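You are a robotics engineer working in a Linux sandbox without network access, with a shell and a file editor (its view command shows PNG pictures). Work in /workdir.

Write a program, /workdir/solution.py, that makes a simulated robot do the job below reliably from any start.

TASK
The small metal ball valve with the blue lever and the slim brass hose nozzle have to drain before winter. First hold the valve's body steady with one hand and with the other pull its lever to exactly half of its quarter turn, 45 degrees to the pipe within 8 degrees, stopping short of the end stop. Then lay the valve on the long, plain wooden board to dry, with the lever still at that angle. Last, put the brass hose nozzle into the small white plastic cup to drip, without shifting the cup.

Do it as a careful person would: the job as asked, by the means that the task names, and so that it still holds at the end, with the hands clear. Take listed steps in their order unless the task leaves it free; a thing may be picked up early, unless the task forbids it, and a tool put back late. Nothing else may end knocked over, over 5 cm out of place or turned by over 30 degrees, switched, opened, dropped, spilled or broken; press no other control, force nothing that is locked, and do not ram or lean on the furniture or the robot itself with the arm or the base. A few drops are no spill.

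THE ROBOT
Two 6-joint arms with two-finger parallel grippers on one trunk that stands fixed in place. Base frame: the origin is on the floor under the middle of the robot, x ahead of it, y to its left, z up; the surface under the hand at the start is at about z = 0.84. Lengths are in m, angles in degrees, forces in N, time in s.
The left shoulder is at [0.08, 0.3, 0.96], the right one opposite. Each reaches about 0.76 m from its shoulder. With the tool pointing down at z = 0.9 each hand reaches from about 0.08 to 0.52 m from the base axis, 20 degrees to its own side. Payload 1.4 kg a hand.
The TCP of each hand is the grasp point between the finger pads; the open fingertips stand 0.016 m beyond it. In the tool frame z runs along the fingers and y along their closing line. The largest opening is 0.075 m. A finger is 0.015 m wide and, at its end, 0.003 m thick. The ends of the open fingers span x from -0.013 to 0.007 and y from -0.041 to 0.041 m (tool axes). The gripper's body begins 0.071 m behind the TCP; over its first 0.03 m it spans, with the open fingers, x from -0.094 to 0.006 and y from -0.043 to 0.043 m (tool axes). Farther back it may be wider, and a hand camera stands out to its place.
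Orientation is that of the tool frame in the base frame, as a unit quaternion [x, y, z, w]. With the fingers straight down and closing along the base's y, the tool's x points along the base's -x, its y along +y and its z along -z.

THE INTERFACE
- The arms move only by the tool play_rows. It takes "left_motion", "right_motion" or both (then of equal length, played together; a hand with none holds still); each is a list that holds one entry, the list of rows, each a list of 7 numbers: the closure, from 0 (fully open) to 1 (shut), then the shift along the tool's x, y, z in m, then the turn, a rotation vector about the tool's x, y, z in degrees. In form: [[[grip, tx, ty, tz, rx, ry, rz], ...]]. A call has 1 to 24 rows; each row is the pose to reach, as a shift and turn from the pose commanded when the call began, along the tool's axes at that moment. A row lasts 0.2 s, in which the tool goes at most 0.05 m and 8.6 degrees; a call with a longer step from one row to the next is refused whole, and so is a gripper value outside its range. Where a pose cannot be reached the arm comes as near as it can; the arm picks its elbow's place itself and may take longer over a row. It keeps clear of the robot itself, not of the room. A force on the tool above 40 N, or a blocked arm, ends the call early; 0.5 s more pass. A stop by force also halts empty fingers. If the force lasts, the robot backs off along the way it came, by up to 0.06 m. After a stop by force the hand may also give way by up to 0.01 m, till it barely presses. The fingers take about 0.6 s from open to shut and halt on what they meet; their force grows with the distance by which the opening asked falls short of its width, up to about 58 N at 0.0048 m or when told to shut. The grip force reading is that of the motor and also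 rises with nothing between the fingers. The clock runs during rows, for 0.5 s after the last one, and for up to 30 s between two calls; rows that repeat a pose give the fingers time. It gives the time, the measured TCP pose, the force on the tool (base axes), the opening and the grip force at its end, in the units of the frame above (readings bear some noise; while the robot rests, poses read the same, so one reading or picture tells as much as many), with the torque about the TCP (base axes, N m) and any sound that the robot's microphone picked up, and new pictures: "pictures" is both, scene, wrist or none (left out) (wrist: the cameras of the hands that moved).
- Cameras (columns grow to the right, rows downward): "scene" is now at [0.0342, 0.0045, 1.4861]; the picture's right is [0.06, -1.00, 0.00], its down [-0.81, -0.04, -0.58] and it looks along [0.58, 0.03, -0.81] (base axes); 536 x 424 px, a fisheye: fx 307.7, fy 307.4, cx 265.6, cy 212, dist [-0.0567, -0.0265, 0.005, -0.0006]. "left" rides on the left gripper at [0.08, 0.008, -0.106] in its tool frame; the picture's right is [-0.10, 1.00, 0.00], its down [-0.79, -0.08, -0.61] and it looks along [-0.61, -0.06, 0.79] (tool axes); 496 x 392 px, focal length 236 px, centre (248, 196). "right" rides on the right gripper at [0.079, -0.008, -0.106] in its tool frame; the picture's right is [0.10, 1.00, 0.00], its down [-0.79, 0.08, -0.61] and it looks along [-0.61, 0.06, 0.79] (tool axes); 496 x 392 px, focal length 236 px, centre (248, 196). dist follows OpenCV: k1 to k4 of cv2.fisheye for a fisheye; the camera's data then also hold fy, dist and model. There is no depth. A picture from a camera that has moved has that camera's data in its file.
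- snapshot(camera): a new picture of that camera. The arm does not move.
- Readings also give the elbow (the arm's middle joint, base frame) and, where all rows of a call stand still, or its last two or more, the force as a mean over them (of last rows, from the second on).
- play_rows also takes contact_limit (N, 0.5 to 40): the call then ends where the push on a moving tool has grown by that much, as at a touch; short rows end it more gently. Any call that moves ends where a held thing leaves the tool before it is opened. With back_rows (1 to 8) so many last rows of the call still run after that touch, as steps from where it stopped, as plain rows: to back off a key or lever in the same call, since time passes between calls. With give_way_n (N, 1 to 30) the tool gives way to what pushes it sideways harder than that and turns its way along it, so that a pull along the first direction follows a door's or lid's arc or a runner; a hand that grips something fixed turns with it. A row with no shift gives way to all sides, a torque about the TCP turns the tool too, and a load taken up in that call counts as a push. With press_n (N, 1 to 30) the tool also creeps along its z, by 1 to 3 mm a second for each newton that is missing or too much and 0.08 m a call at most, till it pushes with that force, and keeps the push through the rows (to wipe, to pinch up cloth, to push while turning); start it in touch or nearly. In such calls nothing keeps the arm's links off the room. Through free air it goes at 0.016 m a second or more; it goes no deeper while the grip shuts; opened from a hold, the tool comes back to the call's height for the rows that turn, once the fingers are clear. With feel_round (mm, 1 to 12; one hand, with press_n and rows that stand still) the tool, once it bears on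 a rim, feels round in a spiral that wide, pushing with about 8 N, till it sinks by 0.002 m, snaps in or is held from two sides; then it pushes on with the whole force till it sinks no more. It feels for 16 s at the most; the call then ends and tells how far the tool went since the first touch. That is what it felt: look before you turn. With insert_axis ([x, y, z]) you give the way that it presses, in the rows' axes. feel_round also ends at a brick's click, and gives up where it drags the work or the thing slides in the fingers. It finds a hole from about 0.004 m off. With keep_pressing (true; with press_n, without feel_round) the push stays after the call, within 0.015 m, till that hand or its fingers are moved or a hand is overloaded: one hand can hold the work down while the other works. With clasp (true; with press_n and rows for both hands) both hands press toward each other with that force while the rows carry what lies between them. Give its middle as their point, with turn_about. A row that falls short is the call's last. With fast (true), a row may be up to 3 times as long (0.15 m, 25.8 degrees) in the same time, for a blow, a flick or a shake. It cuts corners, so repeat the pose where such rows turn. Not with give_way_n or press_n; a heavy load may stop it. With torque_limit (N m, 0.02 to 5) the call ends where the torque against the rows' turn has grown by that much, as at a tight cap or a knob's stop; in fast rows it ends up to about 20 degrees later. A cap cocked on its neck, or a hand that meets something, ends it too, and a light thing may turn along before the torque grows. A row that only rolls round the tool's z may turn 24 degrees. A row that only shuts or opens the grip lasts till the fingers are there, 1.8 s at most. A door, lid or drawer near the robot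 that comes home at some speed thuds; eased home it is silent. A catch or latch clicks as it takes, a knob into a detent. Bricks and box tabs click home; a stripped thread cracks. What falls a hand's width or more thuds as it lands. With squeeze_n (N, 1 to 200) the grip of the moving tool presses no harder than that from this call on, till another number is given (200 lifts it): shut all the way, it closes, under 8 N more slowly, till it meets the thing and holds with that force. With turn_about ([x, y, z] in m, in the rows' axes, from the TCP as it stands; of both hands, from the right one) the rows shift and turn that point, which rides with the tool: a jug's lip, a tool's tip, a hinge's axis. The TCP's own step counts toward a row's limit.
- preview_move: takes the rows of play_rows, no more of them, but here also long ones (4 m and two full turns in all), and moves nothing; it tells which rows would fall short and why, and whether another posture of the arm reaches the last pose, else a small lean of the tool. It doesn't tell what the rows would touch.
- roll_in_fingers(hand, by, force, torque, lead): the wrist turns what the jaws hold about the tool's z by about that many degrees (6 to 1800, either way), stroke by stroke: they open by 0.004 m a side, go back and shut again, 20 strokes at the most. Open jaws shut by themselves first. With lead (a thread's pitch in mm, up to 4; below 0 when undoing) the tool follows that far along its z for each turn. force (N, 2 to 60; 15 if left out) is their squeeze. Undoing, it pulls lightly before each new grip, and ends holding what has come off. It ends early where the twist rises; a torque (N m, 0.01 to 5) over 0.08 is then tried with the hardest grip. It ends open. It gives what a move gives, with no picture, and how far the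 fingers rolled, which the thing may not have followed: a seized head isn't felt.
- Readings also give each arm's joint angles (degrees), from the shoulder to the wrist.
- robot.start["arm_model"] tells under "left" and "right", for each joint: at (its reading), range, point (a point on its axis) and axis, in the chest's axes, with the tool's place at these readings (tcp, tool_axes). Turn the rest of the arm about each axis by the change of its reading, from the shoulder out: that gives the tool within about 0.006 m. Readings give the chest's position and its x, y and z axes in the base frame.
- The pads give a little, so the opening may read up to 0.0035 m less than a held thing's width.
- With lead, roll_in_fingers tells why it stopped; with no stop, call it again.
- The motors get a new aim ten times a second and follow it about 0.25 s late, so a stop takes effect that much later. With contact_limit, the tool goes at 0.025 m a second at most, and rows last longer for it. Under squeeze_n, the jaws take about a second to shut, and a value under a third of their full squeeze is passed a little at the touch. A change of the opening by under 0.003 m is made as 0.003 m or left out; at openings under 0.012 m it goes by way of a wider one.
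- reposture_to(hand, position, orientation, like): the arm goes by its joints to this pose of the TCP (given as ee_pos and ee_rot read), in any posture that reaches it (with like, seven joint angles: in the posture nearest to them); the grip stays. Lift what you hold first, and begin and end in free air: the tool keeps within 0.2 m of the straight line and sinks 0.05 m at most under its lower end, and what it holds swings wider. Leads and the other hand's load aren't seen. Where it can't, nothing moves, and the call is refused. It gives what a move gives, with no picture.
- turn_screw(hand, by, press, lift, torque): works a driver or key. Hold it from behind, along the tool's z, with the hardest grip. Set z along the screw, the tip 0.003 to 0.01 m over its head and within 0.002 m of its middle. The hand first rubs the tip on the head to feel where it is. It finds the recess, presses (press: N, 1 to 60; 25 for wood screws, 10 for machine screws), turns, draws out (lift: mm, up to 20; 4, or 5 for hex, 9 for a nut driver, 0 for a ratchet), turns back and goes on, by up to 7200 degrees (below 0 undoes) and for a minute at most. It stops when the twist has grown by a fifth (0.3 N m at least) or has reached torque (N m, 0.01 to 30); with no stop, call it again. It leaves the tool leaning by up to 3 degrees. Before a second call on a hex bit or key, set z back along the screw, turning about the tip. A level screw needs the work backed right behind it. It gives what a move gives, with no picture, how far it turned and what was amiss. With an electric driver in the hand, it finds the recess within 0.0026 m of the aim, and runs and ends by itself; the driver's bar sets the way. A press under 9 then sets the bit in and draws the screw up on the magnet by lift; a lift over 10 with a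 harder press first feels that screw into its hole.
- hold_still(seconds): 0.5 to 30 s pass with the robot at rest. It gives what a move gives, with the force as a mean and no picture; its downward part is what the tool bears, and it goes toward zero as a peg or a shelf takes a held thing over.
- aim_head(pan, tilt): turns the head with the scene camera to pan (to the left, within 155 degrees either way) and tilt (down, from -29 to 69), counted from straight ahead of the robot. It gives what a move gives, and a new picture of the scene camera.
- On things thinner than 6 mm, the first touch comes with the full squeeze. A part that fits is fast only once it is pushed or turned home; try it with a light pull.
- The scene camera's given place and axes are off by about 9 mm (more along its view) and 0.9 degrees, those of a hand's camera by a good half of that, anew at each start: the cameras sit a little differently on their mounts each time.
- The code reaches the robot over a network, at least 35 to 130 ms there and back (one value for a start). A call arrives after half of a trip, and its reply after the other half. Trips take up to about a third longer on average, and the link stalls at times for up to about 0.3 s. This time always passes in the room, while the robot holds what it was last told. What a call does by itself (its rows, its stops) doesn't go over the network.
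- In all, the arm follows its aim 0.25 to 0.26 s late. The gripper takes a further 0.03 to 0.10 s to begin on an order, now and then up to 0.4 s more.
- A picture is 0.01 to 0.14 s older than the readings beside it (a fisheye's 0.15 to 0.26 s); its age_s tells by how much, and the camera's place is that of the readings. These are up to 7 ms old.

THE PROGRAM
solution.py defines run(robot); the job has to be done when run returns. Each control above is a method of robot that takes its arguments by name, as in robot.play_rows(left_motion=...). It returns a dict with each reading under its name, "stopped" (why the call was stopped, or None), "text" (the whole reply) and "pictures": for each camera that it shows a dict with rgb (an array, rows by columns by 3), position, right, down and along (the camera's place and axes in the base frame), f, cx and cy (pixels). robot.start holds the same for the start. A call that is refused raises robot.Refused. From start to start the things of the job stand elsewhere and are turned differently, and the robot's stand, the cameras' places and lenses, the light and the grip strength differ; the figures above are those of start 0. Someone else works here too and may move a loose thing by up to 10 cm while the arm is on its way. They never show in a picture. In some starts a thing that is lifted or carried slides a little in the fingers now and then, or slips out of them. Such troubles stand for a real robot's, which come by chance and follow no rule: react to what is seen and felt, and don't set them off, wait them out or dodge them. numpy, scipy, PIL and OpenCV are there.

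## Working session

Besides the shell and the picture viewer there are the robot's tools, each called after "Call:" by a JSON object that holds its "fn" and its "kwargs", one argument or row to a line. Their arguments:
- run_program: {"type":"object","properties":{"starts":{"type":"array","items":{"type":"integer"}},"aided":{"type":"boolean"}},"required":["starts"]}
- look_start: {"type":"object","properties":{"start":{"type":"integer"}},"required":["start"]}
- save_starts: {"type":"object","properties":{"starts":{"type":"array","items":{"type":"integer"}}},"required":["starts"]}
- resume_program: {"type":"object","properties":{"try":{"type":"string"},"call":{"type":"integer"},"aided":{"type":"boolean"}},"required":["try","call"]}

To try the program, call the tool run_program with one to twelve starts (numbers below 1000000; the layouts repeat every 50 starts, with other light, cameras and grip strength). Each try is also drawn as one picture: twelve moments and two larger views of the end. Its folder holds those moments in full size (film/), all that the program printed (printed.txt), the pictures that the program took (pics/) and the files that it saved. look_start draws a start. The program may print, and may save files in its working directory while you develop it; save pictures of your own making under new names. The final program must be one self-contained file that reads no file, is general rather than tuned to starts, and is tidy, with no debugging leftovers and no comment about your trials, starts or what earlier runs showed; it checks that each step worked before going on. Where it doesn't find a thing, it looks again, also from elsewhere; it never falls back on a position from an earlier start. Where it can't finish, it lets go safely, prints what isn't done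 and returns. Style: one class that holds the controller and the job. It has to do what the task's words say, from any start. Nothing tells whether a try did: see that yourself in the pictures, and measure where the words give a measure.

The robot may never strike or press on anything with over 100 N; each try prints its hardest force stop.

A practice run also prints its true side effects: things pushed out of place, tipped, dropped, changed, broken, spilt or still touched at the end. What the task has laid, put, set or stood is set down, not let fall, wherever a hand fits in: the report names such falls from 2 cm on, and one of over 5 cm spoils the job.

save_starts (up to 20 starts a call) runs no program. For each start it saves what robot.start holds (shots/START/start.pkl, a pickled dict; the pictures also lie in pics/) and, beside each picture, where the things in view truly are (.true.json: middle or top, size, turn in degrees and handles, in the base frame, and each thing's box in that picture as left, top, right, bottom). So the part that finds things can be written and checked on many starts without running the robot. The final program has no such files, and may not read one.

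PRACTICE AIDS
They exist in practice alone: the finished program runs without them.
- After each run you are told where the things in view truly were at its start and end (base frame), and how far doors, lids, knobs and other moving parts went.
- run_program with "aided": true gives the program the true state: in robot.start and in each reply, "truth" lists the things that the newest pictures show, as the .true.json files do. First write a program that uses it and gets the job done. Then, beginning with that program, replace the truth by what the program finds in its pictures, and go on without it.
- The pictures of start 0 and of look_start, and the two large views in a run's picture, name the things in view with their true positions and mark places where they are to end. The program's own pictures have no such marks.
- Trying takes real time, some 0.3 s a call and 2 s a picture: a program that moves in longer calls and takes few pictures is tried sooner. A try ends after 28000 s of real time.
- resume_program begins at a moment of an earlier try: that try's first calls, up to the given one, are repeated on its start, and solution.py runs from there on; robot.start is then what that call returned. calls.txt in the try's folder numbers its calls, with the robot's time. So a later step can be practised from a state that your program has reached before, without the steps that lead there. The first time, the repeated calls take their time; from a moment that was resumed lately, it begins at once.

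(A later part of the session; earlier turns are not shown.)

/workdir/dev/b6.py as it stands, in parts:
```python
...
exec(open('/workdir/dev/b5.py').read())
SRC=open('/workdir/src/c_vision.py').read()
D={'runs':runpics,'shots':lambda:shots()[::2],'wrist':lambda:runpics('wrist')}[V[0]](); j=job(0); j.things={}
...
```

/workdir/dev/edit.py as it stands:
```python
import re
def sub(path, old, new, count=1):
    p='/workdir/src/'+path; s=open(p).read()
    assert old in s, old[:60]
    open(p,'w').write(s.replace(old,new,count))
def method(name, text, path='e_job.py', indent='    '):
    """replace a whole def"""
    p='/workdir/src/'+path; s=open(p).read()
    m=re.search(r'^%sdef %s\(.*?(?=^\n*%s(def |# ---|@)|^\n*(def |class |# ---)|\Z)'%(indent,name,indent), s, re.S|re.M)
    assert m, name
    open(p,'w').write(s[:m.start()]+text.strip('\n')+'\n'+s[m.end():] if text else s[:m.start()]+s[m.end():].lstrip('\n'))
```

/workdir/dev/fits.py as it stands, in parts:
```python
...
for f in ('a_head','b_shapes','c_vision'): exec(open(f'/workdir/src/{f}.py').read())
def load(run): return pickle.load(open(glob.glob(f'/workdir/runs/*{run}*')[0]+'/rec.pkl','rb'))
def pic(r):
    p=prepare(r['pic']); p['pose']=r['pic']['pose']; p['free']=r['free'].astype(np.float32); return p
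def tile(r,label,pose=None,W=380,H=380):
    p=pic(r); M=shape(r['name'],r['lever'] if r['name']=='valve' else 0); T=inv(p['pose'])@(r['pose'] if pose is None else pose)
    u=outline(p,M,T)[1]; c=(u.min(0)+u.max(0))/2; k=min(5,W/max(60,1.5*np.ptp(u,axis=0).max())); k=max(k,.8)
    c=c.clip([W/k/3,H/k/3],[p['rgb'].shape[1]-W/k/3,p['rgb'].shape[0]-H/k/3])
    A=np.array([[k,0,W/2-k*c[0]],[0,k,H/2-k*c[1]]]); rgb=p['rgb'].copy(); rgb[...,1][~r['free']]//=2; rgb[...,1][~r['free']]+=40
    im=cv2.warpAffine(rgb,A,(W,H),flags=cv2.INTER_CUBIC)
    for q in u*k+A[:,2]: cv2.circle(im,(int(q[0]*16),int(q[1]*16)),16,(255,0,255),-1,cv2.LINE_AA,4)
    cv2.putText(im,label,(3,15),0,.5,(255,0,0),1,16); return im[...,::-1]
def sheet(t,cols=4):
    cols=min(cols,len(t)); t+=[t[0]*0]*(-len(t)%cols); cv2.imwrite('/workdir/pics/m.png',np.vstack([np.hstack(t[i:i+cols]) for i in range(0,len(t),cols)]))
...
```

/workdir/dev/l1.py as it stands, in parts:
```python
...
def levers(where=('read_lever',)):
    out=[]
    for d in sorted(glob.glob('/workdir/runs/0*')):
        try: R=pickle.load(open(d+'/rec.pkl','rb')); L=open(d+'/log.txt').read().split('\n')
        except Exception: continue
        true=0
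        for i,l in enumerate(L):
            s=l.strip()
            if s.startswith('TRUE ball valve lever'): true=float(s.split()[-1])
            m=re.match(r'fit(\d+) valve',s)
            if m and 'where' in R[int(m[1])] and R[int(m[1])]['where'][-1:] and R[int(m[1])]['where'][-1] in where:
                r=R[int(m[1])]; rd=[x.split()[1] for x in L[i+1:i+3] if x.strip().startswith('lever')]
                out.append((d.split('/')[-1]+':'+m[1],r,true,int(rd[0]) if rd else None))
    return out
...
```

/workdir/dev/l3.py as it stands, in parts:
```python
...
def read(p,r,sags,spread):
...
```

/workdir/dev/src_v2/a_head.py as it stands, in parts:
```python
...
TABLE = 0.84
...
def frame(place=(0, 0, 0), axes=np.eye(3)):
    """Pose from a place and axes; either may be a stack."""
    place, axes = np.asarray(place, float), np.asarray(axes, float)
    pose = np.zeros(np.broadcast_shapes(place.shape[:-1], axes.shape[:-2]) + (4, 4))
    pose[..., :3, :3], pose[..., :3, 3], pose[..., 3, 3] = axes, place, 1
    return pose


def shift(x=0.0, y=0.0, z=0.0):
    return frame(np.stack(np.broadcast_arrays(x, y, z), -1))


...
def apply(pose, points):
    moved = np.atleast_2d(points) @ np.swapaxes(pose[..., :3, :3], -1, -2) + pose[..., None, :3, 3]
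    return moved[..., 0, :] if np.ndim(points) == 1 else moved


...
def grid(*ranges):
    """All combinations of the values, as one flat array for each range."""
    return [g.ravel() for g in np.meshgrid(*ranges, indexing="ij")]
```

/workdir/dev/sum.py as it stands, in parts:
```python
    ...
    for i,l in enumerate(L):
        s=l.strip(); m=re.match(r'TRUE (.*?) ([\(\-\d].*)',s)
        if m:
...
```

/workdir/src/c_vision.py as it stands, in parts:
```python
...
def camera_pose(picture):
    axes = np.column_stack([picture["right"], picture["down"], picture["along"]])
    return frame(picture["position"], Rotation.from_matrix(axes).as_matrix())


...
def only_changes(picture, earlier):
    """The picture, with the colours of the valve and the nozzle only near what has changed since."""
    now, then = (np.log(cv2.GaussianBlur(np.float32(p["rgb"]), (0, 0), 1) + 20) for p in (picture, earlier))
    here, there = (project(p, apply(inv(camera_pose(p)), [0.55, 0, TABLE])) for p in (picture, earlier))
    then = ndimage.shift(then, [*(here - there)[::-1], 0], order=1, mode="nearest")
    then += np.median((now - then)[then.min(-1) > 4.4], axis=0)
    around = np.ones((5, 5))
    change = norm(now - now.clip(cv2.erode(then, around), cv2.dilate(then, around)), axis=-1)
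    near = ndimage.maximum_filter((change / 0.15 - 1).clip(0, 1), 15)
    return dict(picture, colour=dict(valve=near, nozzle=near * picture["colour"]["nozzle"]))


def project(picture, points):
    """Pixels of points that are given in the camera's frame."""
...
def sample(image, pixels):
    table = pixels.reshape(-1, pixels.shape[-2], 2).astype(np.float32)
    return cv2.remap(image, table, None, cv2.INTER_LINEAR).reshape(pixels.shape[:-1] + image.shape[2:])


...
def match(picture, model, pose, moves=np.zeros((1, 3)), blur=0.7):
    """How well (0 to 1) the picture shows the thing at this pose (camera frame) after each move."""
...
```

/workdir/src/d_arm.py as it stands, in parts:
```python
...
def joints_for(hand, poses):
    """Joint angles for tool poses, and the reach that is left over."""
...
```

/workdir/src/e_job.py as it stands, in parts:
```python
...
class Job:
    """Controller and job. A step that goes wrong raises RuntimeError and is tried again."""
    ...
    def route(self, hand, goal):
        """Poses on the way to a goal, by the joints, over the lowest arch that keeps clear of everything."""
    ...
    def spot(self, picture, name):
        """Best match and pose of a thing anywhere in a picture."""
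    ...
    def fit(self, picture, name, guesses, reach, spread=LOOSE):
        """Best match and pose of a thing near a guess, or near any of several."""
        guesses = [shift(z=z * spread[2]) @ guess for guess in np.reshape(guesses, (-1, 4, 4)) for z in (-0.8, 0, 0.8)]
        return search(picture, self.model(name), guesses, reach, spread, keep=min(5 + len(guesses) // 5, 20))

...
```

```bash
cd /workdir && cat > dev/r1.py <<'EOF'
import sys; sys.path.insert(0,'/workdir')
for f in ('a_head','b_shapes','c_vision','d_arm','e_job'): exec(open(f'/workdir/src/{f}.py').read())
def P(x,y,z,a,b,c): return frame(np.array([x,y,z])/1000, Rotation.from_euler('ZYX',[a,b,c],degrees=True).as_matrix())
def S(x): return '[%d %d %d|%d %d %d]' % (*np.round(x[:3, 3] * 1000), *np.round(Rotation.from_matrix(x[:3, :3]).as_euler('ZYX', degrees=True)))
j=Job.__new__(Job); j.lever=0
j.things=dict(board=P(453,152,840,110,0,0),nozzle=P(701,129,840,0,0,0),cup=P(623,88,840,0,0,0))
hold=inv(P(-30,0,22,-180,41,179))
j.load=SimpleNamespace(hand='right',name='valve',hold=hold)
start=P(437,-100,905,-106,42,-174)
j.pose=lambda h:start; j.width=lambda h:0.0257
goal=P(509,56,928,76,-17,-74)@inv(hold)
print(S(goal), joints_for('right',np.array([start,goal]))[0].round())
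for p in j.route('right',goal): print(S(p), S(p@hold), joints_for('right',p[None])[0].round())
EOF
python3 dev/r1.py; ls runs/028_start10/film; grep -n "choose_posture" runs/028*/log.txt runs/027*/log.txt
```

```text
[481 32 925|-61 23 -91] [[ 21.  15. 111.  21.  28. -42.]
 [ 48.  38. 126. -73. -18. -66.]]
[438 -100 918|-106 42 -174] [451 -72 897|69 -1 -5] [[ 21.  14. 109.  24.  28. -42.]]
[439 -99 932|-106 42 -174] [451 -72 911|69 -1 -5] [[ 21.  14. 106.  27.  28. -42.]]
[438 -99 946|-106 42 -174] [451 -72 924|69 -1 -5] [[ 21.  13. 104.  30.  28. -42.]]
[437 -100 961|-106 42 -174] [450 -72 940|69 -1 -5] [[ 21.  12. 102.  33.  28. -42.]]
[446 -94 960|-102 42 -170] [459 -66 939|70 -1 -8] [[ 22.  12. 102.  30.  26. -43.]]
[457 -86 954|-98 42 -164] [471 -58 933|71 -2 -13] [[ 23.  13. 103.  25.  24. -44.]]
[469 -75 948|-92 41 -157] [485 -48 928|72 -2 -18] [[ 25.  15. 105.  19.  21. -46.]]
[479 -67 944|-88 40 -152] [495 -40 925|73 -3 -22] [[ 26.  15. 106.  14.  19. -47.]]
[490 -54 940|-83 39 -145] [509 -27 922|74 -3 -28] [[ 28.  17. 108.   7.  15. -49.]]
[498 -43 938|-79 37 -139] [518 -16 921|75 -4 -33] [[ 30.  18. 109.   0.  12. -50.]]
[506 -30 937|-75 35 -132] [527 -3 922|75 -5 -38] [[ 32.  20. 111.  -7.   9. -52.]]
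[511 -18 937|-71 33 -126] [533 9 925|76 -6 -44] [[ 34.  21. 113. -15.   5. -54.]]
[513 -6 939|-68 31 -120] [536 20 929|76 -7 -49] [[ 36.  22. 115. -22.   2. -56.]]
[513 4 942|-66 29 -114] [537 30 934|77 -8 -54] [[ 38.  24. 117. -30.  -2. -58.]]
[510 13 946|-64 27 -109] [535 39 940|77 -10 -59] [[ 40.  25. 119. -37.  -5. -60.]]
[506 19 950|-63 26 -105] [532 45 946|77 -11 -63] [[ 42.  27. 120. -43.  -8. -61.]]
[499 25 955|-62 25 -100] [526 51 954|77 -13 -67] [[ 44.  28. 122. -51. -12. -63.]]
[492 29 960|-61 24 -96] [519 54 960|76 -15 -70] [[ 46.  29. 123. -57. -14. -65.]]
[481 32 965|-61 23 -91] [509 56 968|76 -17 -74] [[ 48.  31. 125. -65. -18. -66.]]
[482 32 952|-61 23 -91] [509 56 955|76 -17 -74] [[ 48.  33. 125. -67. -18. -66.]]
[482 32 938|-61 23 -91] [509 56 941|76 -17 -74] [[ 48.  36. 125. -70. -18. -66.]]
[481 32 925|-61 23 -91] [509 56 928|76 -17 -74] [[ 48.  38. 126. -73. -18. -66.]]
00_0s.png
01_16s.png
02_32s.png
03_51s.png
04_74s.png
05_110s.png
06_132s.png
07_172s.png
08_200s.png
09_239s.png
10_279s.png
11_328s.png
runs/028_start10/log.txt:74:      = choose_posture [509 56 928|76 -17 -74]
runs/028_start10/log.txt:116:      = choose_posture [536 49 928|89 -15 -76]
runs/028_start4/log.txt:46:      = choose_posture [524 35 942|79 -10 -79]
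runs/028_start7/log.txt:104:      = choose_posture [542 120 937|121 -14 -75]
runs/028_start7/log.txt:118:      = choose_posture [489 120 906|104 -26 -72]
runs/028_start8/log.txt:100:      = choose_posture [524 46 933|76 -15 -77]
runs/027_start10/log.txt:70:    = choose_posture [530 58 926|90 -17 -76]
runs/027_start10/log.txt:130:    = choose_posture [530 59 926|90 -17 -76]
runs/027_start4/log.txt:45:    = choose_posture [533 26 946|80 -12 -81]
runs/027_start7/log.txt:99:    = choose_posture [569 120 944|120 -12 -77]
runs/027_start8/log.txt:100:    = choose_posture [540 -14 946|74 -11 -84]
```

```bash
cd /workdir && ls runs/028_start10/pics | head -40; python3 dev/fits.py 028_start10 16 17 28 29 31 32 10 20
```

```text
000_left.json
000_left.png
000_right.json
000_right.png
000_scene.json
000_scene.png
002_left.json
002_left.png
004_left.json
004_left.png
008_right.json
008_right.png
010_right.json
010_right.png
013_right.json
013_right.png
015_scene.json
015_scene.png
016_scene.json
016_scene.png
017_scene.json
017_scene.png
018_scene.json
018_scene.png
020_left.json
020_left.png
026_right.json
026_right.png
028_right.json
028_right.png
034_scene.json
034_scene.png
035_scene.json
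035_scene.png
038_right.json
038_right.png
040_right.json
040_right.png
043_right.json
043_right.png
```

View /workdir/pics/m.png

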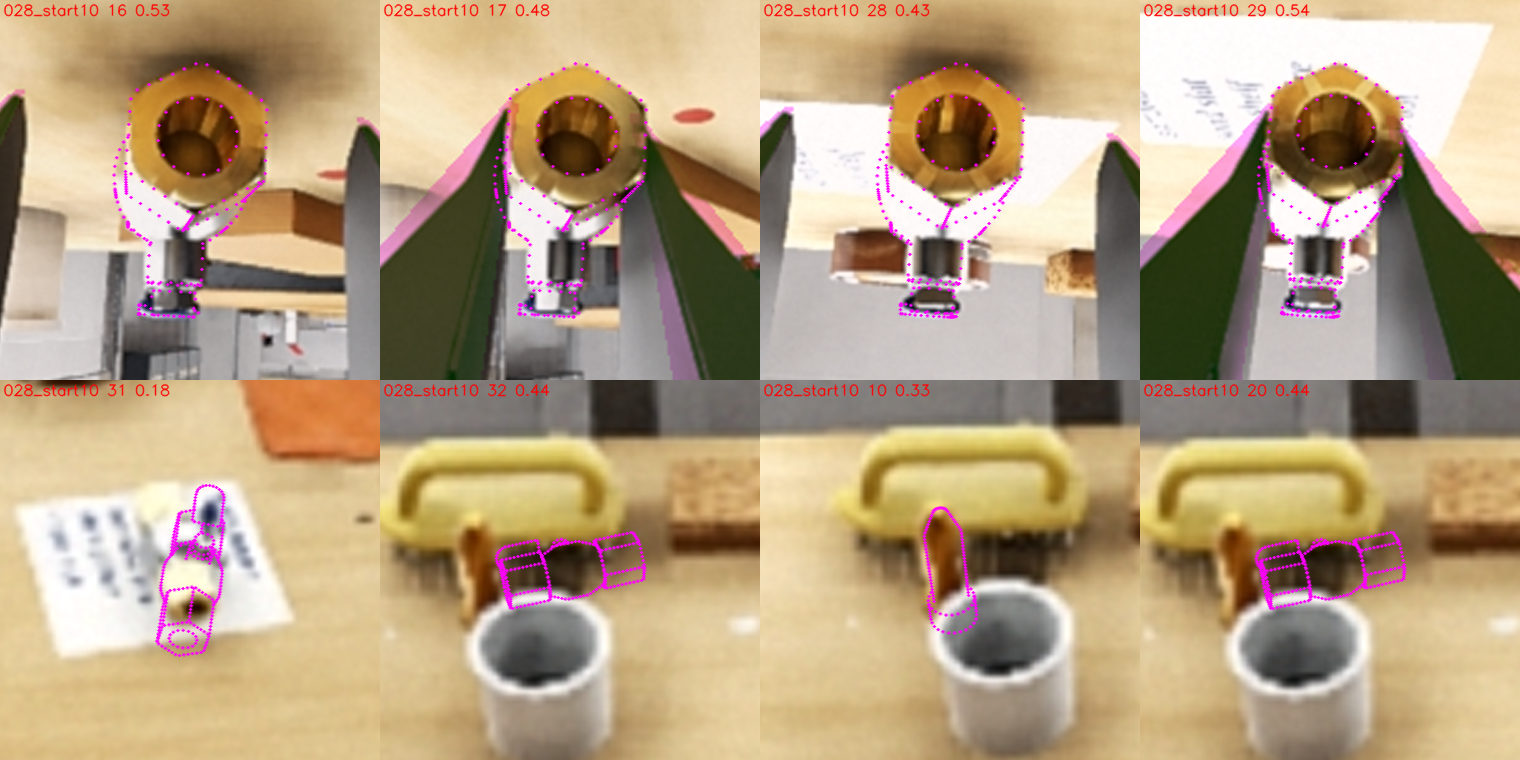

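View /workdir/runs/028_start10/film/04_74s.png

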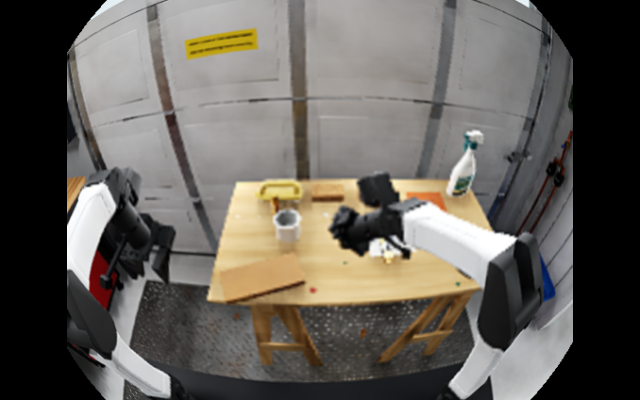

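```bash
cd /workdir && cat > dev/c2.py <<'EOF'
import sys; sys.argv=['x']+sys.argv[1:]
exec(open('/workdir/dev/fits.py').read().split("if __name__")[0])
R=load(sys.argv[1]); a=pic(R[0]); b=pic(R[int(sys.argv[2])])
now, then = (np.log(cv2.GaussianBlur(np.float32(p["rgb"]), (0, 0), 1) + 20) for p in (b, a))
here, there = (project(p, apply(inv(camera_pose(p)), [0.55, 0, TABLE])) for p in (b, a))
print(here-there)
then = ndimage.shift(then, [*(here - there)[::-1], 0], order=1, mode="nearest")
then += np.median((now - then)[then.min(-1) > 4.4], axis=0)
around = np.ones((5, 5))
change = norm(now - now.clip(cv2.erode(then, around), cv2.dilate(then, around)), axis=-1)
raw=norm(now-then,axis=-1)
c=lambda x:cv2.resize(x[170:330,140:420],None,fx=3,fy=3,interpolation=cv2.INTER_CUBIC)
g=lambda x:np.uint8(np.dstack([x]*3).clip(0,1)*255)
cv2.imwrite('/workdir/pics/m.png',np.vstack([np.hstack([c(a['rgb'][...,::-1]),c(b['rgb'][...,::-1])]),np.hstack([c(g(change/0.3)),c(g(raw/0.6))])]))
EOF
python3 dev/c2.py 028_start10 30; sed -n 1,36p runs/028_start10/log.txt | cut -c1-150
```

```text
[ 0.63492579 -0.41918123]
   TRUE ball valve ([0.528, -0.04, 0.862], 81.0, 0)
   TRUE ball valve lever 0.0
   TRUE oak shelf board ([0.453, 0.141, 0.85], -71.0, 0)
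   TRUE hose nozzle ([0.702, 0.117, 0.882], -81.0, 0)
   TRUE mixing cup ([0.621, 0.075, 0.873], -77.0, 0)
travel l [400 220 1010|160 10 180] miss [1, 2, -7] clear 145 #1
travel l [400 170 1010|155 12 -180] miss [-4, -1, 1] clear 153 #3
travel l [330 360 1030|180 10 180] miss [6, 0, 3] clear 175 #5
travel r [400 -220 1010|-160 10 -180] miss [-1, -1, -6] clear 146 #6
travel r [400 -170 1010|-155 12 180] miss [-2, -4, 6] clear 159 #8
travel r [400 -250 1010|180 15 180] miss [2, 7, -2] clear 150 #10
travel r [330 -360 1030|180 10 180] miss [3, -2, 0] clear 172 #12
mount [ 1.   5.2 -6.5] [-6.7 -1.   5.1]
> drain_valve t=14 #12
  > survey board valve nozzle cup t=14 #12
    fit0 board 0.69 [460 152 840|110 0 0] d [30, -8, 0]
    fit1 valve 0.49 [539 -27 840|81 0 0] d [29, -27, 0]
    fit2 nozzle 0.28 [718 136 840|0 0 0] d [-32, -24, 0]
    fit3 cup 0.69 [630 90 840|0 0 0] d [-39, 10, 0]
    fit4 nozzle 0.29 [706 133 840|0 0 0] d [36, -27, 0]
    travel l [400 150 1080|155 25 -180] miss [-5, 2, 1] clear 203 #17
    travel l [330 360 1030|180 10 180] miss [3, 1, -2] clear 171 #20
    fit5 nozzle 0.30 [752 132 840|0 0 -1] d [2, 133, 0]
  board[460 152 840|110 0 0] valve[539 -27 840|81 0 0] nozzle[718 136 840|0 0 0] cup[631 90 840|0 0 0]
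  > pick valve t=33 #20
    choose_grasp <valve right c0.00 o75 D [-31 0 21|180 40 180]>
    travel r [526 -112 952|-99 40 180] miss [-3, -3, 6] clear 67 #21
       TRUE ball valve ([0.525, -0.041, 0.862], 81.0, 0)
    fit6 valve 0.63 [535 -28 848|86 -2 -5] d [-7, -1, 4]
    = find [535 -28 848|86 -2 -5]
    head_error [0.007, 0.001, 0.0] [532 -29 840|86 0 0]
    choose_grasp <valve right c0.00 o75 D [-31 0 21|180 40 180]>
    > take <valve right c0.00 o75 D [-31 0 21|180 40 180]> [535 -28 848|86 -2 -5] t=38 #22
         TRUE ball valve ([0.456, -0.073, 0.862], 65.0, 0)
      travel r [526 -93 919|-90 42 -174] miss [3, 1, -1] clear 25 #23
      fit7 valve 0.12 [515 -23 859|84 2 -8] d [-21, 7, 12]
```

View /workdir/pics/m.png

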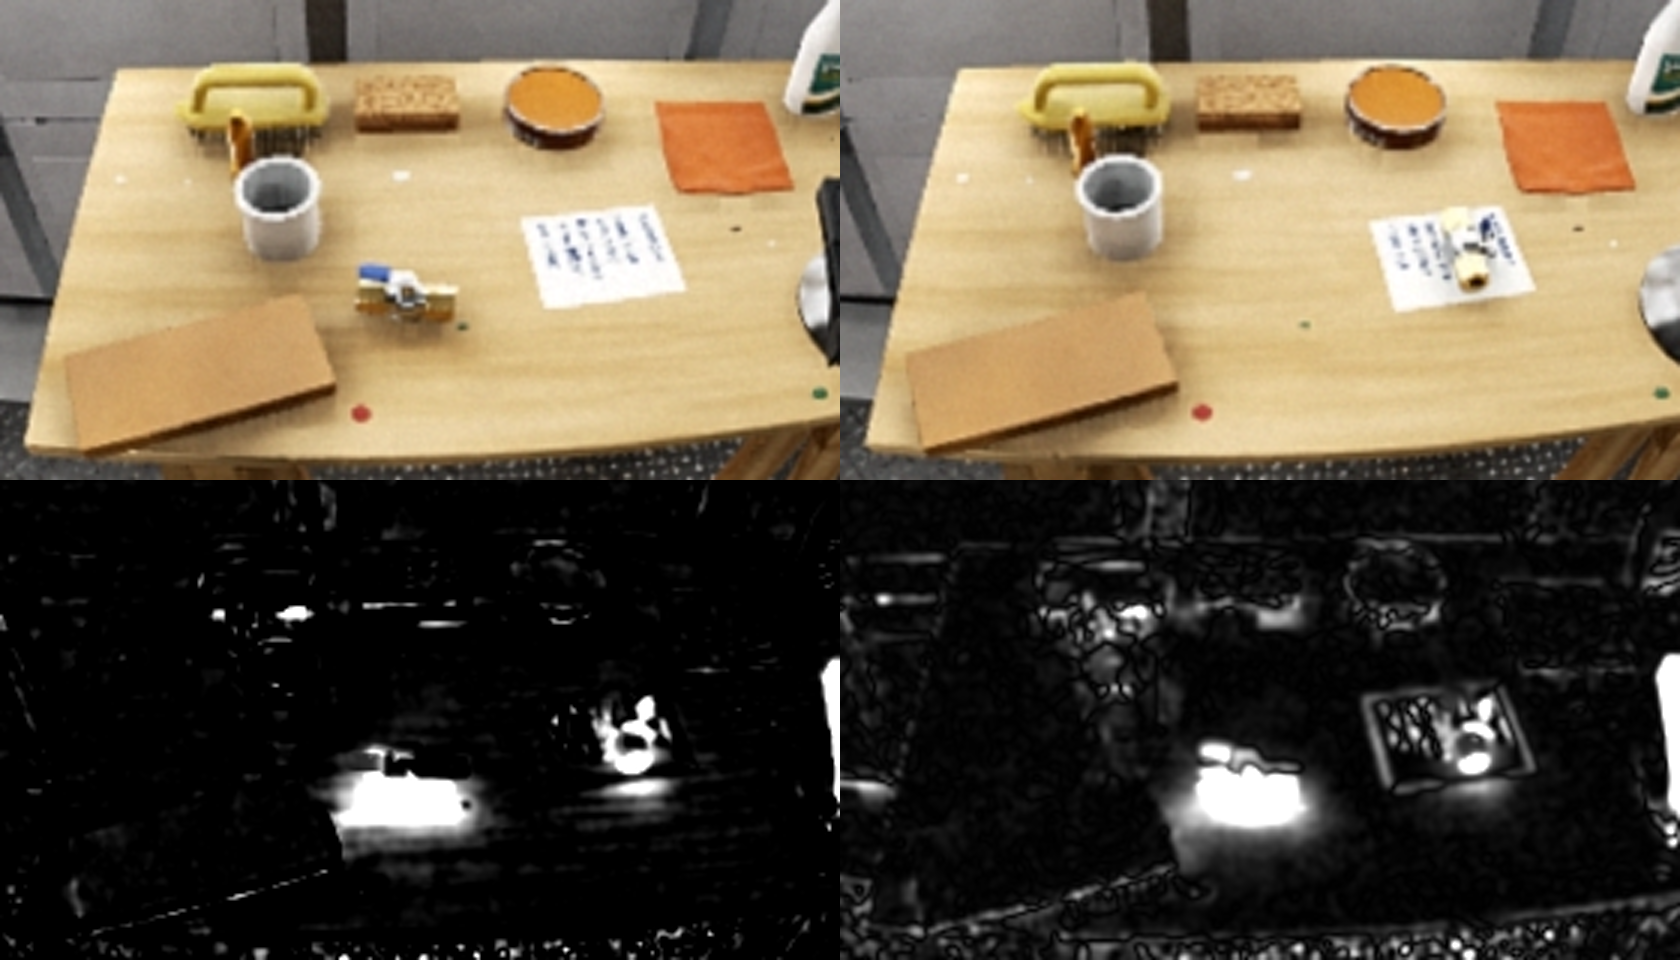

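```bash
cd /workdir && for f in runs/*/log.txt; do grep -n -B3 -A2 "left the tool\|slipped')" $f | grep -v "^--" | cut -c1-170 | sed "s|^|$(basename $(dirname $f)) |" | grep -v "recover\|grip r\|grip l"; done | head -150
```

```text
016_start9 311-    settle l [596 57 913|119 51 179] miss [1, -2, 0] clear 22 #176
016_start9 312-       TRUE hose nozzle ([0.601, 0.059, 0.883], -106.0, 1)
016_start9 314:    ~ STOP stopped in row 7 (left hand): the held thing left the tool; the commanded pose is now the measured one
016_start9 315-       TRUE hose nozzle ([0.633, -0.006, 0.85], -161.0, 98)
016_start9 316:    ! pick: RuntimeError('the nozzle slipped')
016_start9 317:  ! drain_nozzle: RuntimeError('the nozzle slipped')
020_start0 115-      settle r [438 -267 862|88 22 178] miss [1, -1, 0] clear 3 #67
020_start0 116-         TRUE ball valve ([0.437, -0.296, 0.862], -87.0, 0)
020_start0 118:      ~ STOP stopped in row 6 (right hand): the held thing left the tool; the commanded pose is now the measured one
020_start0 119-         TRUE ball valve ([0.435, -0.294, 0.862], -92.0, 0)
020_start0 120:      ! drain_valve/pick/take: RuntimeError('the valve slipped')
020_start0 242-      settle l [583 25 902|169 45 180] miss [1, 0, 2] clear 22 #158
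020_start0 243-         TRUE hose nozzle ([0.578, 0.022, 0.883], -46.0, 0)
020_start0 245:      ~ STOP stopped in row 7 (left hand): the held thing left the tool; the commanded pose is now the measured one
020_start0 246-         TRUE hose nozzle ([0.581, 0.025, 0.882], -30.0, 0)
020_start0 247:      ! drain_nozzle/pick/take: RuntimeError('the nozzle slipped')
020_start0 277-         TRUE hose nozzle ([0.581, 0.025, 0.883], -30.0, 0)
020_start0 279-         TRUE hose nozzle ([0.575, 0.028, 0.912], -32.0, 1)
020_start0 280:      ! drain_nozzle/pick/take: RuntimeError('the nozzle slipped')
020_start0 282-     TRUE hose nozzle ([0.576, 0.028, 0.913], -32.0, 1)
020_start5 132-         TRUE ball valve ([0.516, 0.018, 0.943], 125.0, 78)
020_start5 133-         TRUE ball valve lever 43.5
020_start5 135:      ~ STOP stopped in row 3 (left hand): the held thing left the tool; the commanded pose is now the measured one
020_start5 136-         TRUE ball valve ([0.515, 0.017, 0.929], 123.0, 75)
020_start5 137-         TRUE ball valve lever 43.1
020_start5 138:      ! drain_valve/set_lever/pull_lever: RuntimeError('a move was stopped: stopped in row 3 (left hand): the held thing left the tool; the commanded pose is now the 
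020_start9 45-      hold [-33 -1 17|-179 46 -176] 0.0257
020_start9 46-  > set_lever t=47 #30
020_start9 47-    = choose_posture [534 -48 949|115 -5 -82]
020_start9 48:    ~ STOP stopped in row 4 (right hand): the held thing left the tool; the commanded pose is now the measured one
020_start9 49-       TRUE ball valve ([0.529, -0.093, 0.856], 78.0, 103)
020_start9 50:    ! drain_valve/set_lever/travel: RuntimeError('the valve slipped')
020_start9 52-     TRUE ball valve ([0.529, -0.093, 0.856], 78.0, 105)
026_start10 68-      hold [-32 0 19|-179 40 179] 0.0257
026_start10 69-  > set_lever t=64 #37
026_start10 70-    = choose_posture [529 57 923|90 -17 -75]
026_start10 71:    ~ STOP stopped in row 7 (right hand): the held thing left the tool; the commanded pose is now the measured one
026_start10 72-       TRUE ball valve ([0.44, -0.101, 0.862], 98.0, 0)
026_start10 73:    ! drain_valve/set_lever/travel: RuntimeError('the valve slipped')
026_start10 109-      hold [-30 6 15|180 40 177] 0.0261
026_start10 110-  > set_lever t=110 #59
026_start10 111-    = choose_posture [541 39 931|90 -16 -79]
026_start10 112:    ~ STOP stopped in row 1 (right hand): the held thing left the tool; the commanded pose is now the measured one
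026_start10 113-       TRUE ball valve ([0.44, -0.111, 0.862], 109.0, 0)
026_start10 114:    ! drain_valve/set_lever/travel: RuntimeError('the valve slipped')
026_start13 210-      settle r [443 85 889|-136 40 176] miss [-1, -2, -3] clear 19 #137
026_start13 211-         TRUE ball valve ([0.465, 0.103, 0.883], 48.0, 2)
026_start13 213:      ~ STOP stopped in row 7 (right hand): the held thing left the tool; the commanded pose is now the measured one
026_start13 214-         TRUE ball valve ([0.455, 0.095, 0.882], 49.0, 0)
026_start13 215:      ! drain_valve/pick/take: RuntimeError('the valve slipped')
028_start10 72-  > set_lever t=71 #43
028_start10 73-    > present_valve t=71 #43
028_start10 74-      = choose_posture [509 56 928|76 -17 -74]
028_start10 75:      ~ STOP stopped in row 8 (right hand): the held thing left the tool; the commanded pose is now the measured one
028_start10 76-         TRUE ball valve ([0.538, -0.21, 0.862], 1.0, 0)
028_start10 77:      ! drain_valve/set_lever/present_valve/travel: RuntimeError('the valve slipped')
028_start10 115-    > present_valve t=124 #66
028_start10 116-      = choose_posture [536 49 928|89 -15 -76]
028_start10 117-      ~ heard: thud
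028_start10 118:      ~ STOP stopped in row 9 (right hand): the held thing left the tool; the commanded pose is now the measured one
028_start10 119-         TRUE ball valve ([0.576, -0.249, 0.856], 3.0, 105)
028_start10 120:      ! drain_valve/set_lever/present_valve/travel: RuntimeError('the valve slipped')
```

```bash
cd /workdir && cat > dev/c3.py <<'EOF'
import sys
exec(open('/workdir/dev/fits.py').read().split("if __name__")[0])
import re,ast,os
def change_map(b,a,off):
    now, then = (np.log(cv2.GaussianBlur(np.float32(p["rgb"]), (0, 0), 1) + off) for p in (b, a))
    here, there = (project(p, apply(inv(camera_pose(p)), [0.55, 0, TABLE])) for p in (b, a))
    then = ndimage.shift(then, [*(here - there)[::-1], 0], order=1, mode="nearest")
    then += np.median((now - then)[then.min(-1) > np.log(60+off)], axis=0)
    around = np.ones((5, 5))
    return norm(now - now.clip(cv2.erode(then, around), cv2.dilate(then, around)), axis=-1)
for d in sorted(glob.glob('/workdir/runs/02[0-8]*')):
    if not os.path.exists(d+'/rec.pkl'): continue
    R=pickle.load(open(d+'/rec.pkl','rb')); T={}; first=None; done=set(); T0=None
    for l in open(d+'/log.txt'):
        s=l.strip(); m=re.match(r'TRUE (.*?) ([\(\-\d].*)',s)
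        if m: T[m[1]]=ast.literal_eval(m[2])
        m=re.match(r'fit(\d+)',s)
        if m:
            r=R[int(m[1])]; p=r['pic']
            if 'dist' not in p or 'survey' not in r['where']: continue
            if first is None: first=p; T0=dict(T); continue
            if norm(np.array(p['along'])-first['along'])>0.02 or p['rgb'].sum() in done or p['rgb'].sum()==first['rgb'].sum(): continue
            key=str([T[n] for n in ('ball valve','hose nozzle')])
            if key in done: continue
            done.add(key)
            out=[]
            for off,thr in ((20,0.15),(60,0.12)):
                c=change_map(p,first,off); mass=cv2.blur(np.float32(c>thr),(15,15))
                x,y=grid(np.arange(0.38,0.8,0.005),np.arange(-0.3,0.2,0.005)); pts=np.c_[x,y,0*x+0.86]
                px=project(p,apply(inv(p['pose']),pts)); v=sample(mass,px)*(sample(cv2.erode(np.float32(r['free']),np.ones((31,31))),px)>0.9)
                ok=np.ones(len(x),bool); tr=[]
                for n in ('ball valve','hose nozzle','mixing cup','oak shelf board'):
                    if norm(np.array(T[n][0])-T0[n][0])>0.004:
                        for TT in (T,T0): ok&=norm(pts[:,:2]-TT[n][0][:2],axis=1)>(0.17 if 'board' in n else 0.09)
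                        if n in('ball valve','hose nozzle') and norm(np.array(T[n][0])-T0[n][0])>0.02: tr.append('%s%d:%.2f'%(n[5],T[n][2],v[norm(pts[:,:2]-T[n][0][:2],axis=1)<0.04].max(initial=0)))
                out.append('false %.2f %s'%(v[ok].max(),' '.join(tr)))
            print(d.split('/')[-1],m[1],' | '.join(out))
EOF
python3 dev/c3.py
```

```text
020_start0 6 false 0.15 v0:0.99 | false 0.14 v0:0.99
020_start0 18 false 0.11 v0:1.00 | false 0.11 v0:1.00
020_start0 24 false 0.12 v0:1.00 | false 0.12 v0:1.00
020_start0 43 false 0.08 v0:1.00 | false 0.09 v0:1.00
020_start0 51 false 0.00 v0:1.00 | false 0.00 v0:1.00
020_start0 59 false 0.00 v0:1.00 | false 0.00 v0:1.00
020_start0 74 false 0.11 v0:1.00 n0:0.69 | false 0.11 v0:1.00 n0:0.67
020_start1 23 false 0.29 v0:1.00 | false 0.28 v0:1.00
020_start4 19 false 0.13 v1:0.81 | false 0.13 v1:0.82
020_start4 30 false 0.12  | false 0.09 
020_start4 48 false 0.09 v3:0.90 | false 0.08 v3:0.90
020_start4 61 false 0.10  | false 0.10 
020_start4 78 false 0.04 v2:0.86 | false 0.04 v2:0.87
020_start4 90 false 0.11 v0:0.65 | false 0.08 v0:0.65
020_start4 107 false 0.08 v1:0.86 | false 0.06 v1:0.87
020_start4 117 false 0.10 v0:1.00 | false 0.10 v0:1.00
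020_start4 126 false 0.88 v0:1.00 | false 0.80 v0:1.00
020_start4 136 false 0.88 v0:1.00 n98:0.00 | false 0.87 v0:1.00 n98:0.00
020_start5 5 false 0.02  | false 0.01 
020_start5 11 false 0.06 v0:1.00 | false 0.07 v0:1.00
020_start5 23 false 1.00 v2:0.00 | false 1.00 v2:0.00
020_start5 37 false 0.10 v0:1.00 | false 0.09 v0:1.00
020_start5 52 false 0.09 v0:1.00 n0:0.09 | false 0.10 v0:1.00 n0:0.09
020_start7 10 false 0.11 v0:1.00 | false 0.12 v0:1.00
020_start7 30 false 0.15 v0:1.00 n98:0.99 | false 0.15 v0:1.00 n98:0.99
020_start9 5 false 0.04  | false 0.03 
020_start9 10 false 0.10 v105:0.92 | false 0.11 v105:0.92
020_start9 29 false 0.14 v84:1.00 | false 0.14 v84:1.00
020_start9 42 false 0.99 v84:1.00 n2:0.00 | false 1.00 v84:1.00 n2:0.00
020_start9 51 false 0.39 v84:1.00 n0:0.57 | false 0.38 v84:1.00 n0:0.55
026_start10 6 false 0.17 v0:1.00 | false 0.16 v0:1.00
026_start10 17 false 0.25 v0:1.00 | false 0.23 v0:1.00
026_start10 28 false 0.23 v0:1.00 | false 0.22 v0:1.00
026_start10 47 false 0.22 v0:1.00 | false 0.22 v0:1.00
026_start10 79 false 0.36 v0:1.00 | false 0.36 v0:1.00
026_start13 10 false 0.05 v0:1.00 | false 0.06 v0:1.00
026_start13 22 false 0.14 v0:1.00 | false 0.15 v0:1.00
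026_start13 43 false 0.17 v0:1.00 | false 0.18 v0:1.00
026_start13 62 false 1.00 v4:0.00 | false 1.00 v4:0.00
026_start13 66 false 0.16 v0:1.00 | false 0.16 v0:1.00
026_start13 83 false 0.12 v0:1.00 | false 0.10 v0:1.00
026_start13 106 false 0.12 v0:1.00 | false 0.12 v0:1.00
026_start13 122 false 1.00 v4:0.00 | false 1.00 v4:0.00
026_start22 7 false 0.05  | false 0.04 
026_start22 15 false 0.13 v0:1.00 | false 0.13 v0:1.00
026_start22 20 false 0.10 v0:1.00 | false 0.11 v0:1.00
026_start22 36 false 0.30 v0:1.00 | false 0.31 v0:1.00
026_start22 57 false 1.00 v5:0.00 | false 1.00 v5:0.00
026_start22 67 false 0.41 v0:1.00 | false 0.41 v0:1.00
026_start22 81 false 1.00 v8:0.00 | false 1.00 v8:0.00
026_start22 93 false 0.47 v0:1.00 | false 0.47 v0:1.00
026_start22 109 false 1.00 v5:0.00 | false 1.00 v5:0.00
026_start4 15 false 0.11 v0:1.00 | false 0.09 v0:1.00
026_start4 39 false 0.18 v0:1.00 | false 0.19 v0:1.00
026_start4 65 false 1.00 v1:0.00 | false 1.00 v1:0.00
026_start4 75 false 0.21 v0:1.00 | false 0.22 v0:1.00
026_start4 92 false 1.00 v3:0.00 | false 1.00 v3:0.00
026_start4 96 false 0.20 v0:1.00 | false 0.21 v0:1.00
026_start4 119 false 0.22 v110:0.00 | false 0.22 v110:0.00
026_start7 8 false 0.12 v0:0.96 | false 0.12 v0:0.96
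026_start7 22 false 0.34 v0:1.00 | false 0.35 v0:1.00
026_start7 34 false 0.32 v0:1.00 | false 0.32 v0:1.00
026_start8 12 false 0.06  | false 0.05 
026_start8 26 false 0.07 v0:1.00 | false 0.08 v0:1.00
026_start8 33 false 0.56 v0:1.00 | false 0.57 v0:1.00
026_start8 53 false 0.20 v0:1.00 | false 0.20 v0:1.00
026_start8 77 false 0.24 v0:1.00 | false 0.25 v0:1.00
026_start8 94 false 1.00 v10:0.00 | false 1.00 v10:0.00
026_start8 103 false 0.21 v0:1.00 | false 0.24 v0:1.00
026_start8 122 false 1.00 v2:0.01 | false 1.00 v2:0.00
027_start10 6 false 0.23 v0:1.00 | false 0.23 v0:1.00
027_start10 19 false 0.74 v16:0.00 | false 0.69 v16:0.00
027_start10 25 false 0.04 v0:1.00 | false 0.04 v0:1.00
027_start10 40 false 0.21 v0:1.00 n0:0.80 | false 0.22 v0:1.00 n0:0.80
027_start4 14 false 0.09 v0:1.00 | false 0.10 v0:1.00
027_start4 51 false 0.30 v0:1.00 n0:1.00 | false 0.30 v0:1.00 n0:1.00
027_start7 10 false 0.20 v0:1.00 | false 0.21 v0:1.00
027_start7 27 false 0.28 v0:1.00 | false 0.28 v0:1.00
027_start7 41 false 0.22 v0:1.00 n0:0.28 | false 0.22 v0:1.00 n0:0.28
027_start8 11 false 0.08 v0:1.00 | false 0.09 v0:1.00
027_start8 23 false 0.21 v0:1.00 | false 0.20 v0:1.00
027_start8 32 false 0.12 v0:1.00 | false 0.12 v0:1.00
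027_start8 44 false 0.23 v0:1.00 n0:0.79 | false 0.23 v0:1.00 n0:0.78
028_start10 8 false 0.22 v0:1.00 | false 0.22 v0:1.00
028_start10 18 false 0.30 v0:0.74 | false 0.30 v0:0.74
028_start10 30 false 0.27 v105:0.71 | false 0.27 v105:0.74
028_start4 16 false 0.22 v0:1.00 | false 0.22 v0:1.00
028_start4 33 false 0.31 v0:1.00 n0:0.78 | false 0.31 v0:1.00 n0:0.78
028_start7 10 false 0.26 v0:1.00 | false 0.27 v0:1.00
028_start7 25 false 0.28 v0:1.00 | false 0.28 v0:1.00
028_start7 39 false 0.21 v0:1.00 n0:0.35 | false 0.21 v0:1.00 n0:0.34
028_start8 11 false 0.09 v0:1.00 | false 0.10 v0:1.00
028_start8 24 false 0.16 v0:1.00 | false 0.17 v0:1.00
028_start8 39 false 0.19 v0:1.00 n0:0.82 | false 0.19 v0:1.00 n0:0.82
```

```bash
cd /workdir && cp -r src dev/src_v3 && python3 - <<'EOF'
import sys; sys.path.insert(0,'dev')
from edit import *
sub('c_vision.py','''    near = ndimage.maximum_filter((change / 0.15 - 1).clip(0, 1), 15)
''','''    share = cv2.blur(np.float32(change > 0.15), (15, 15))
    near = ndimage.maximum_filter((share / 0.25 - 1).clip(0, 1), 21)
''')
EOF
cat > dev/c4.py <<'EOF'
import sys,time
exec(open('/workdir/dev/fits.py').read().split("if __name__")[0])
for f in ('d_arm','e_job'): exec(open(f'/workdir/src/{f}.py').read())
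t=[]
for run,idx,name,lever in (('028_start10',30,'valve',0),('028_start10',18,'valve',0),('020_start9',10,'valve',0),('020_start7',30,'nozzle',0),('020_start9',29,'valve',45)):
    R=load(run); j=Job.__new__(Job); j.lever=lever; j.things={}; j.first_overview=pic(R[0]); j.overview=pic(R[idx])
    t0=time.time(); s,p=j.spot(j.overview,name); print(run,idx,round(s,2),(p[:3,3]*1000).round(),Rotation.from_matrix(p[:3,:3]).as_euler('ZYX',degrees=True).round(),round(time.time()-t0,1))
    t.append(tile(dict(R[idx],name=name,lever=lever),'%s %.2f'%(run,s),p))
sheet(t,5)
EOF
python3 dev/c4.py
```

```text
028_start10 30 0.37 [ 577. -225.  861.] [  3.  -0. 105.] 8.5
028_start10 18 0.43 [ 541. -202.  840.] [2. 0. 0.] 7.5
020_start9 10 0.37 [514. -79. 862.] [ 79.   0. 105.] 7.4
020_start7 30 0.37 [522. 100. 856.] [135.  82. 179.] 1.8
020_start9 29 0.41 [489. 171. 860.] [ 84.   0. 103.] 14.3
```

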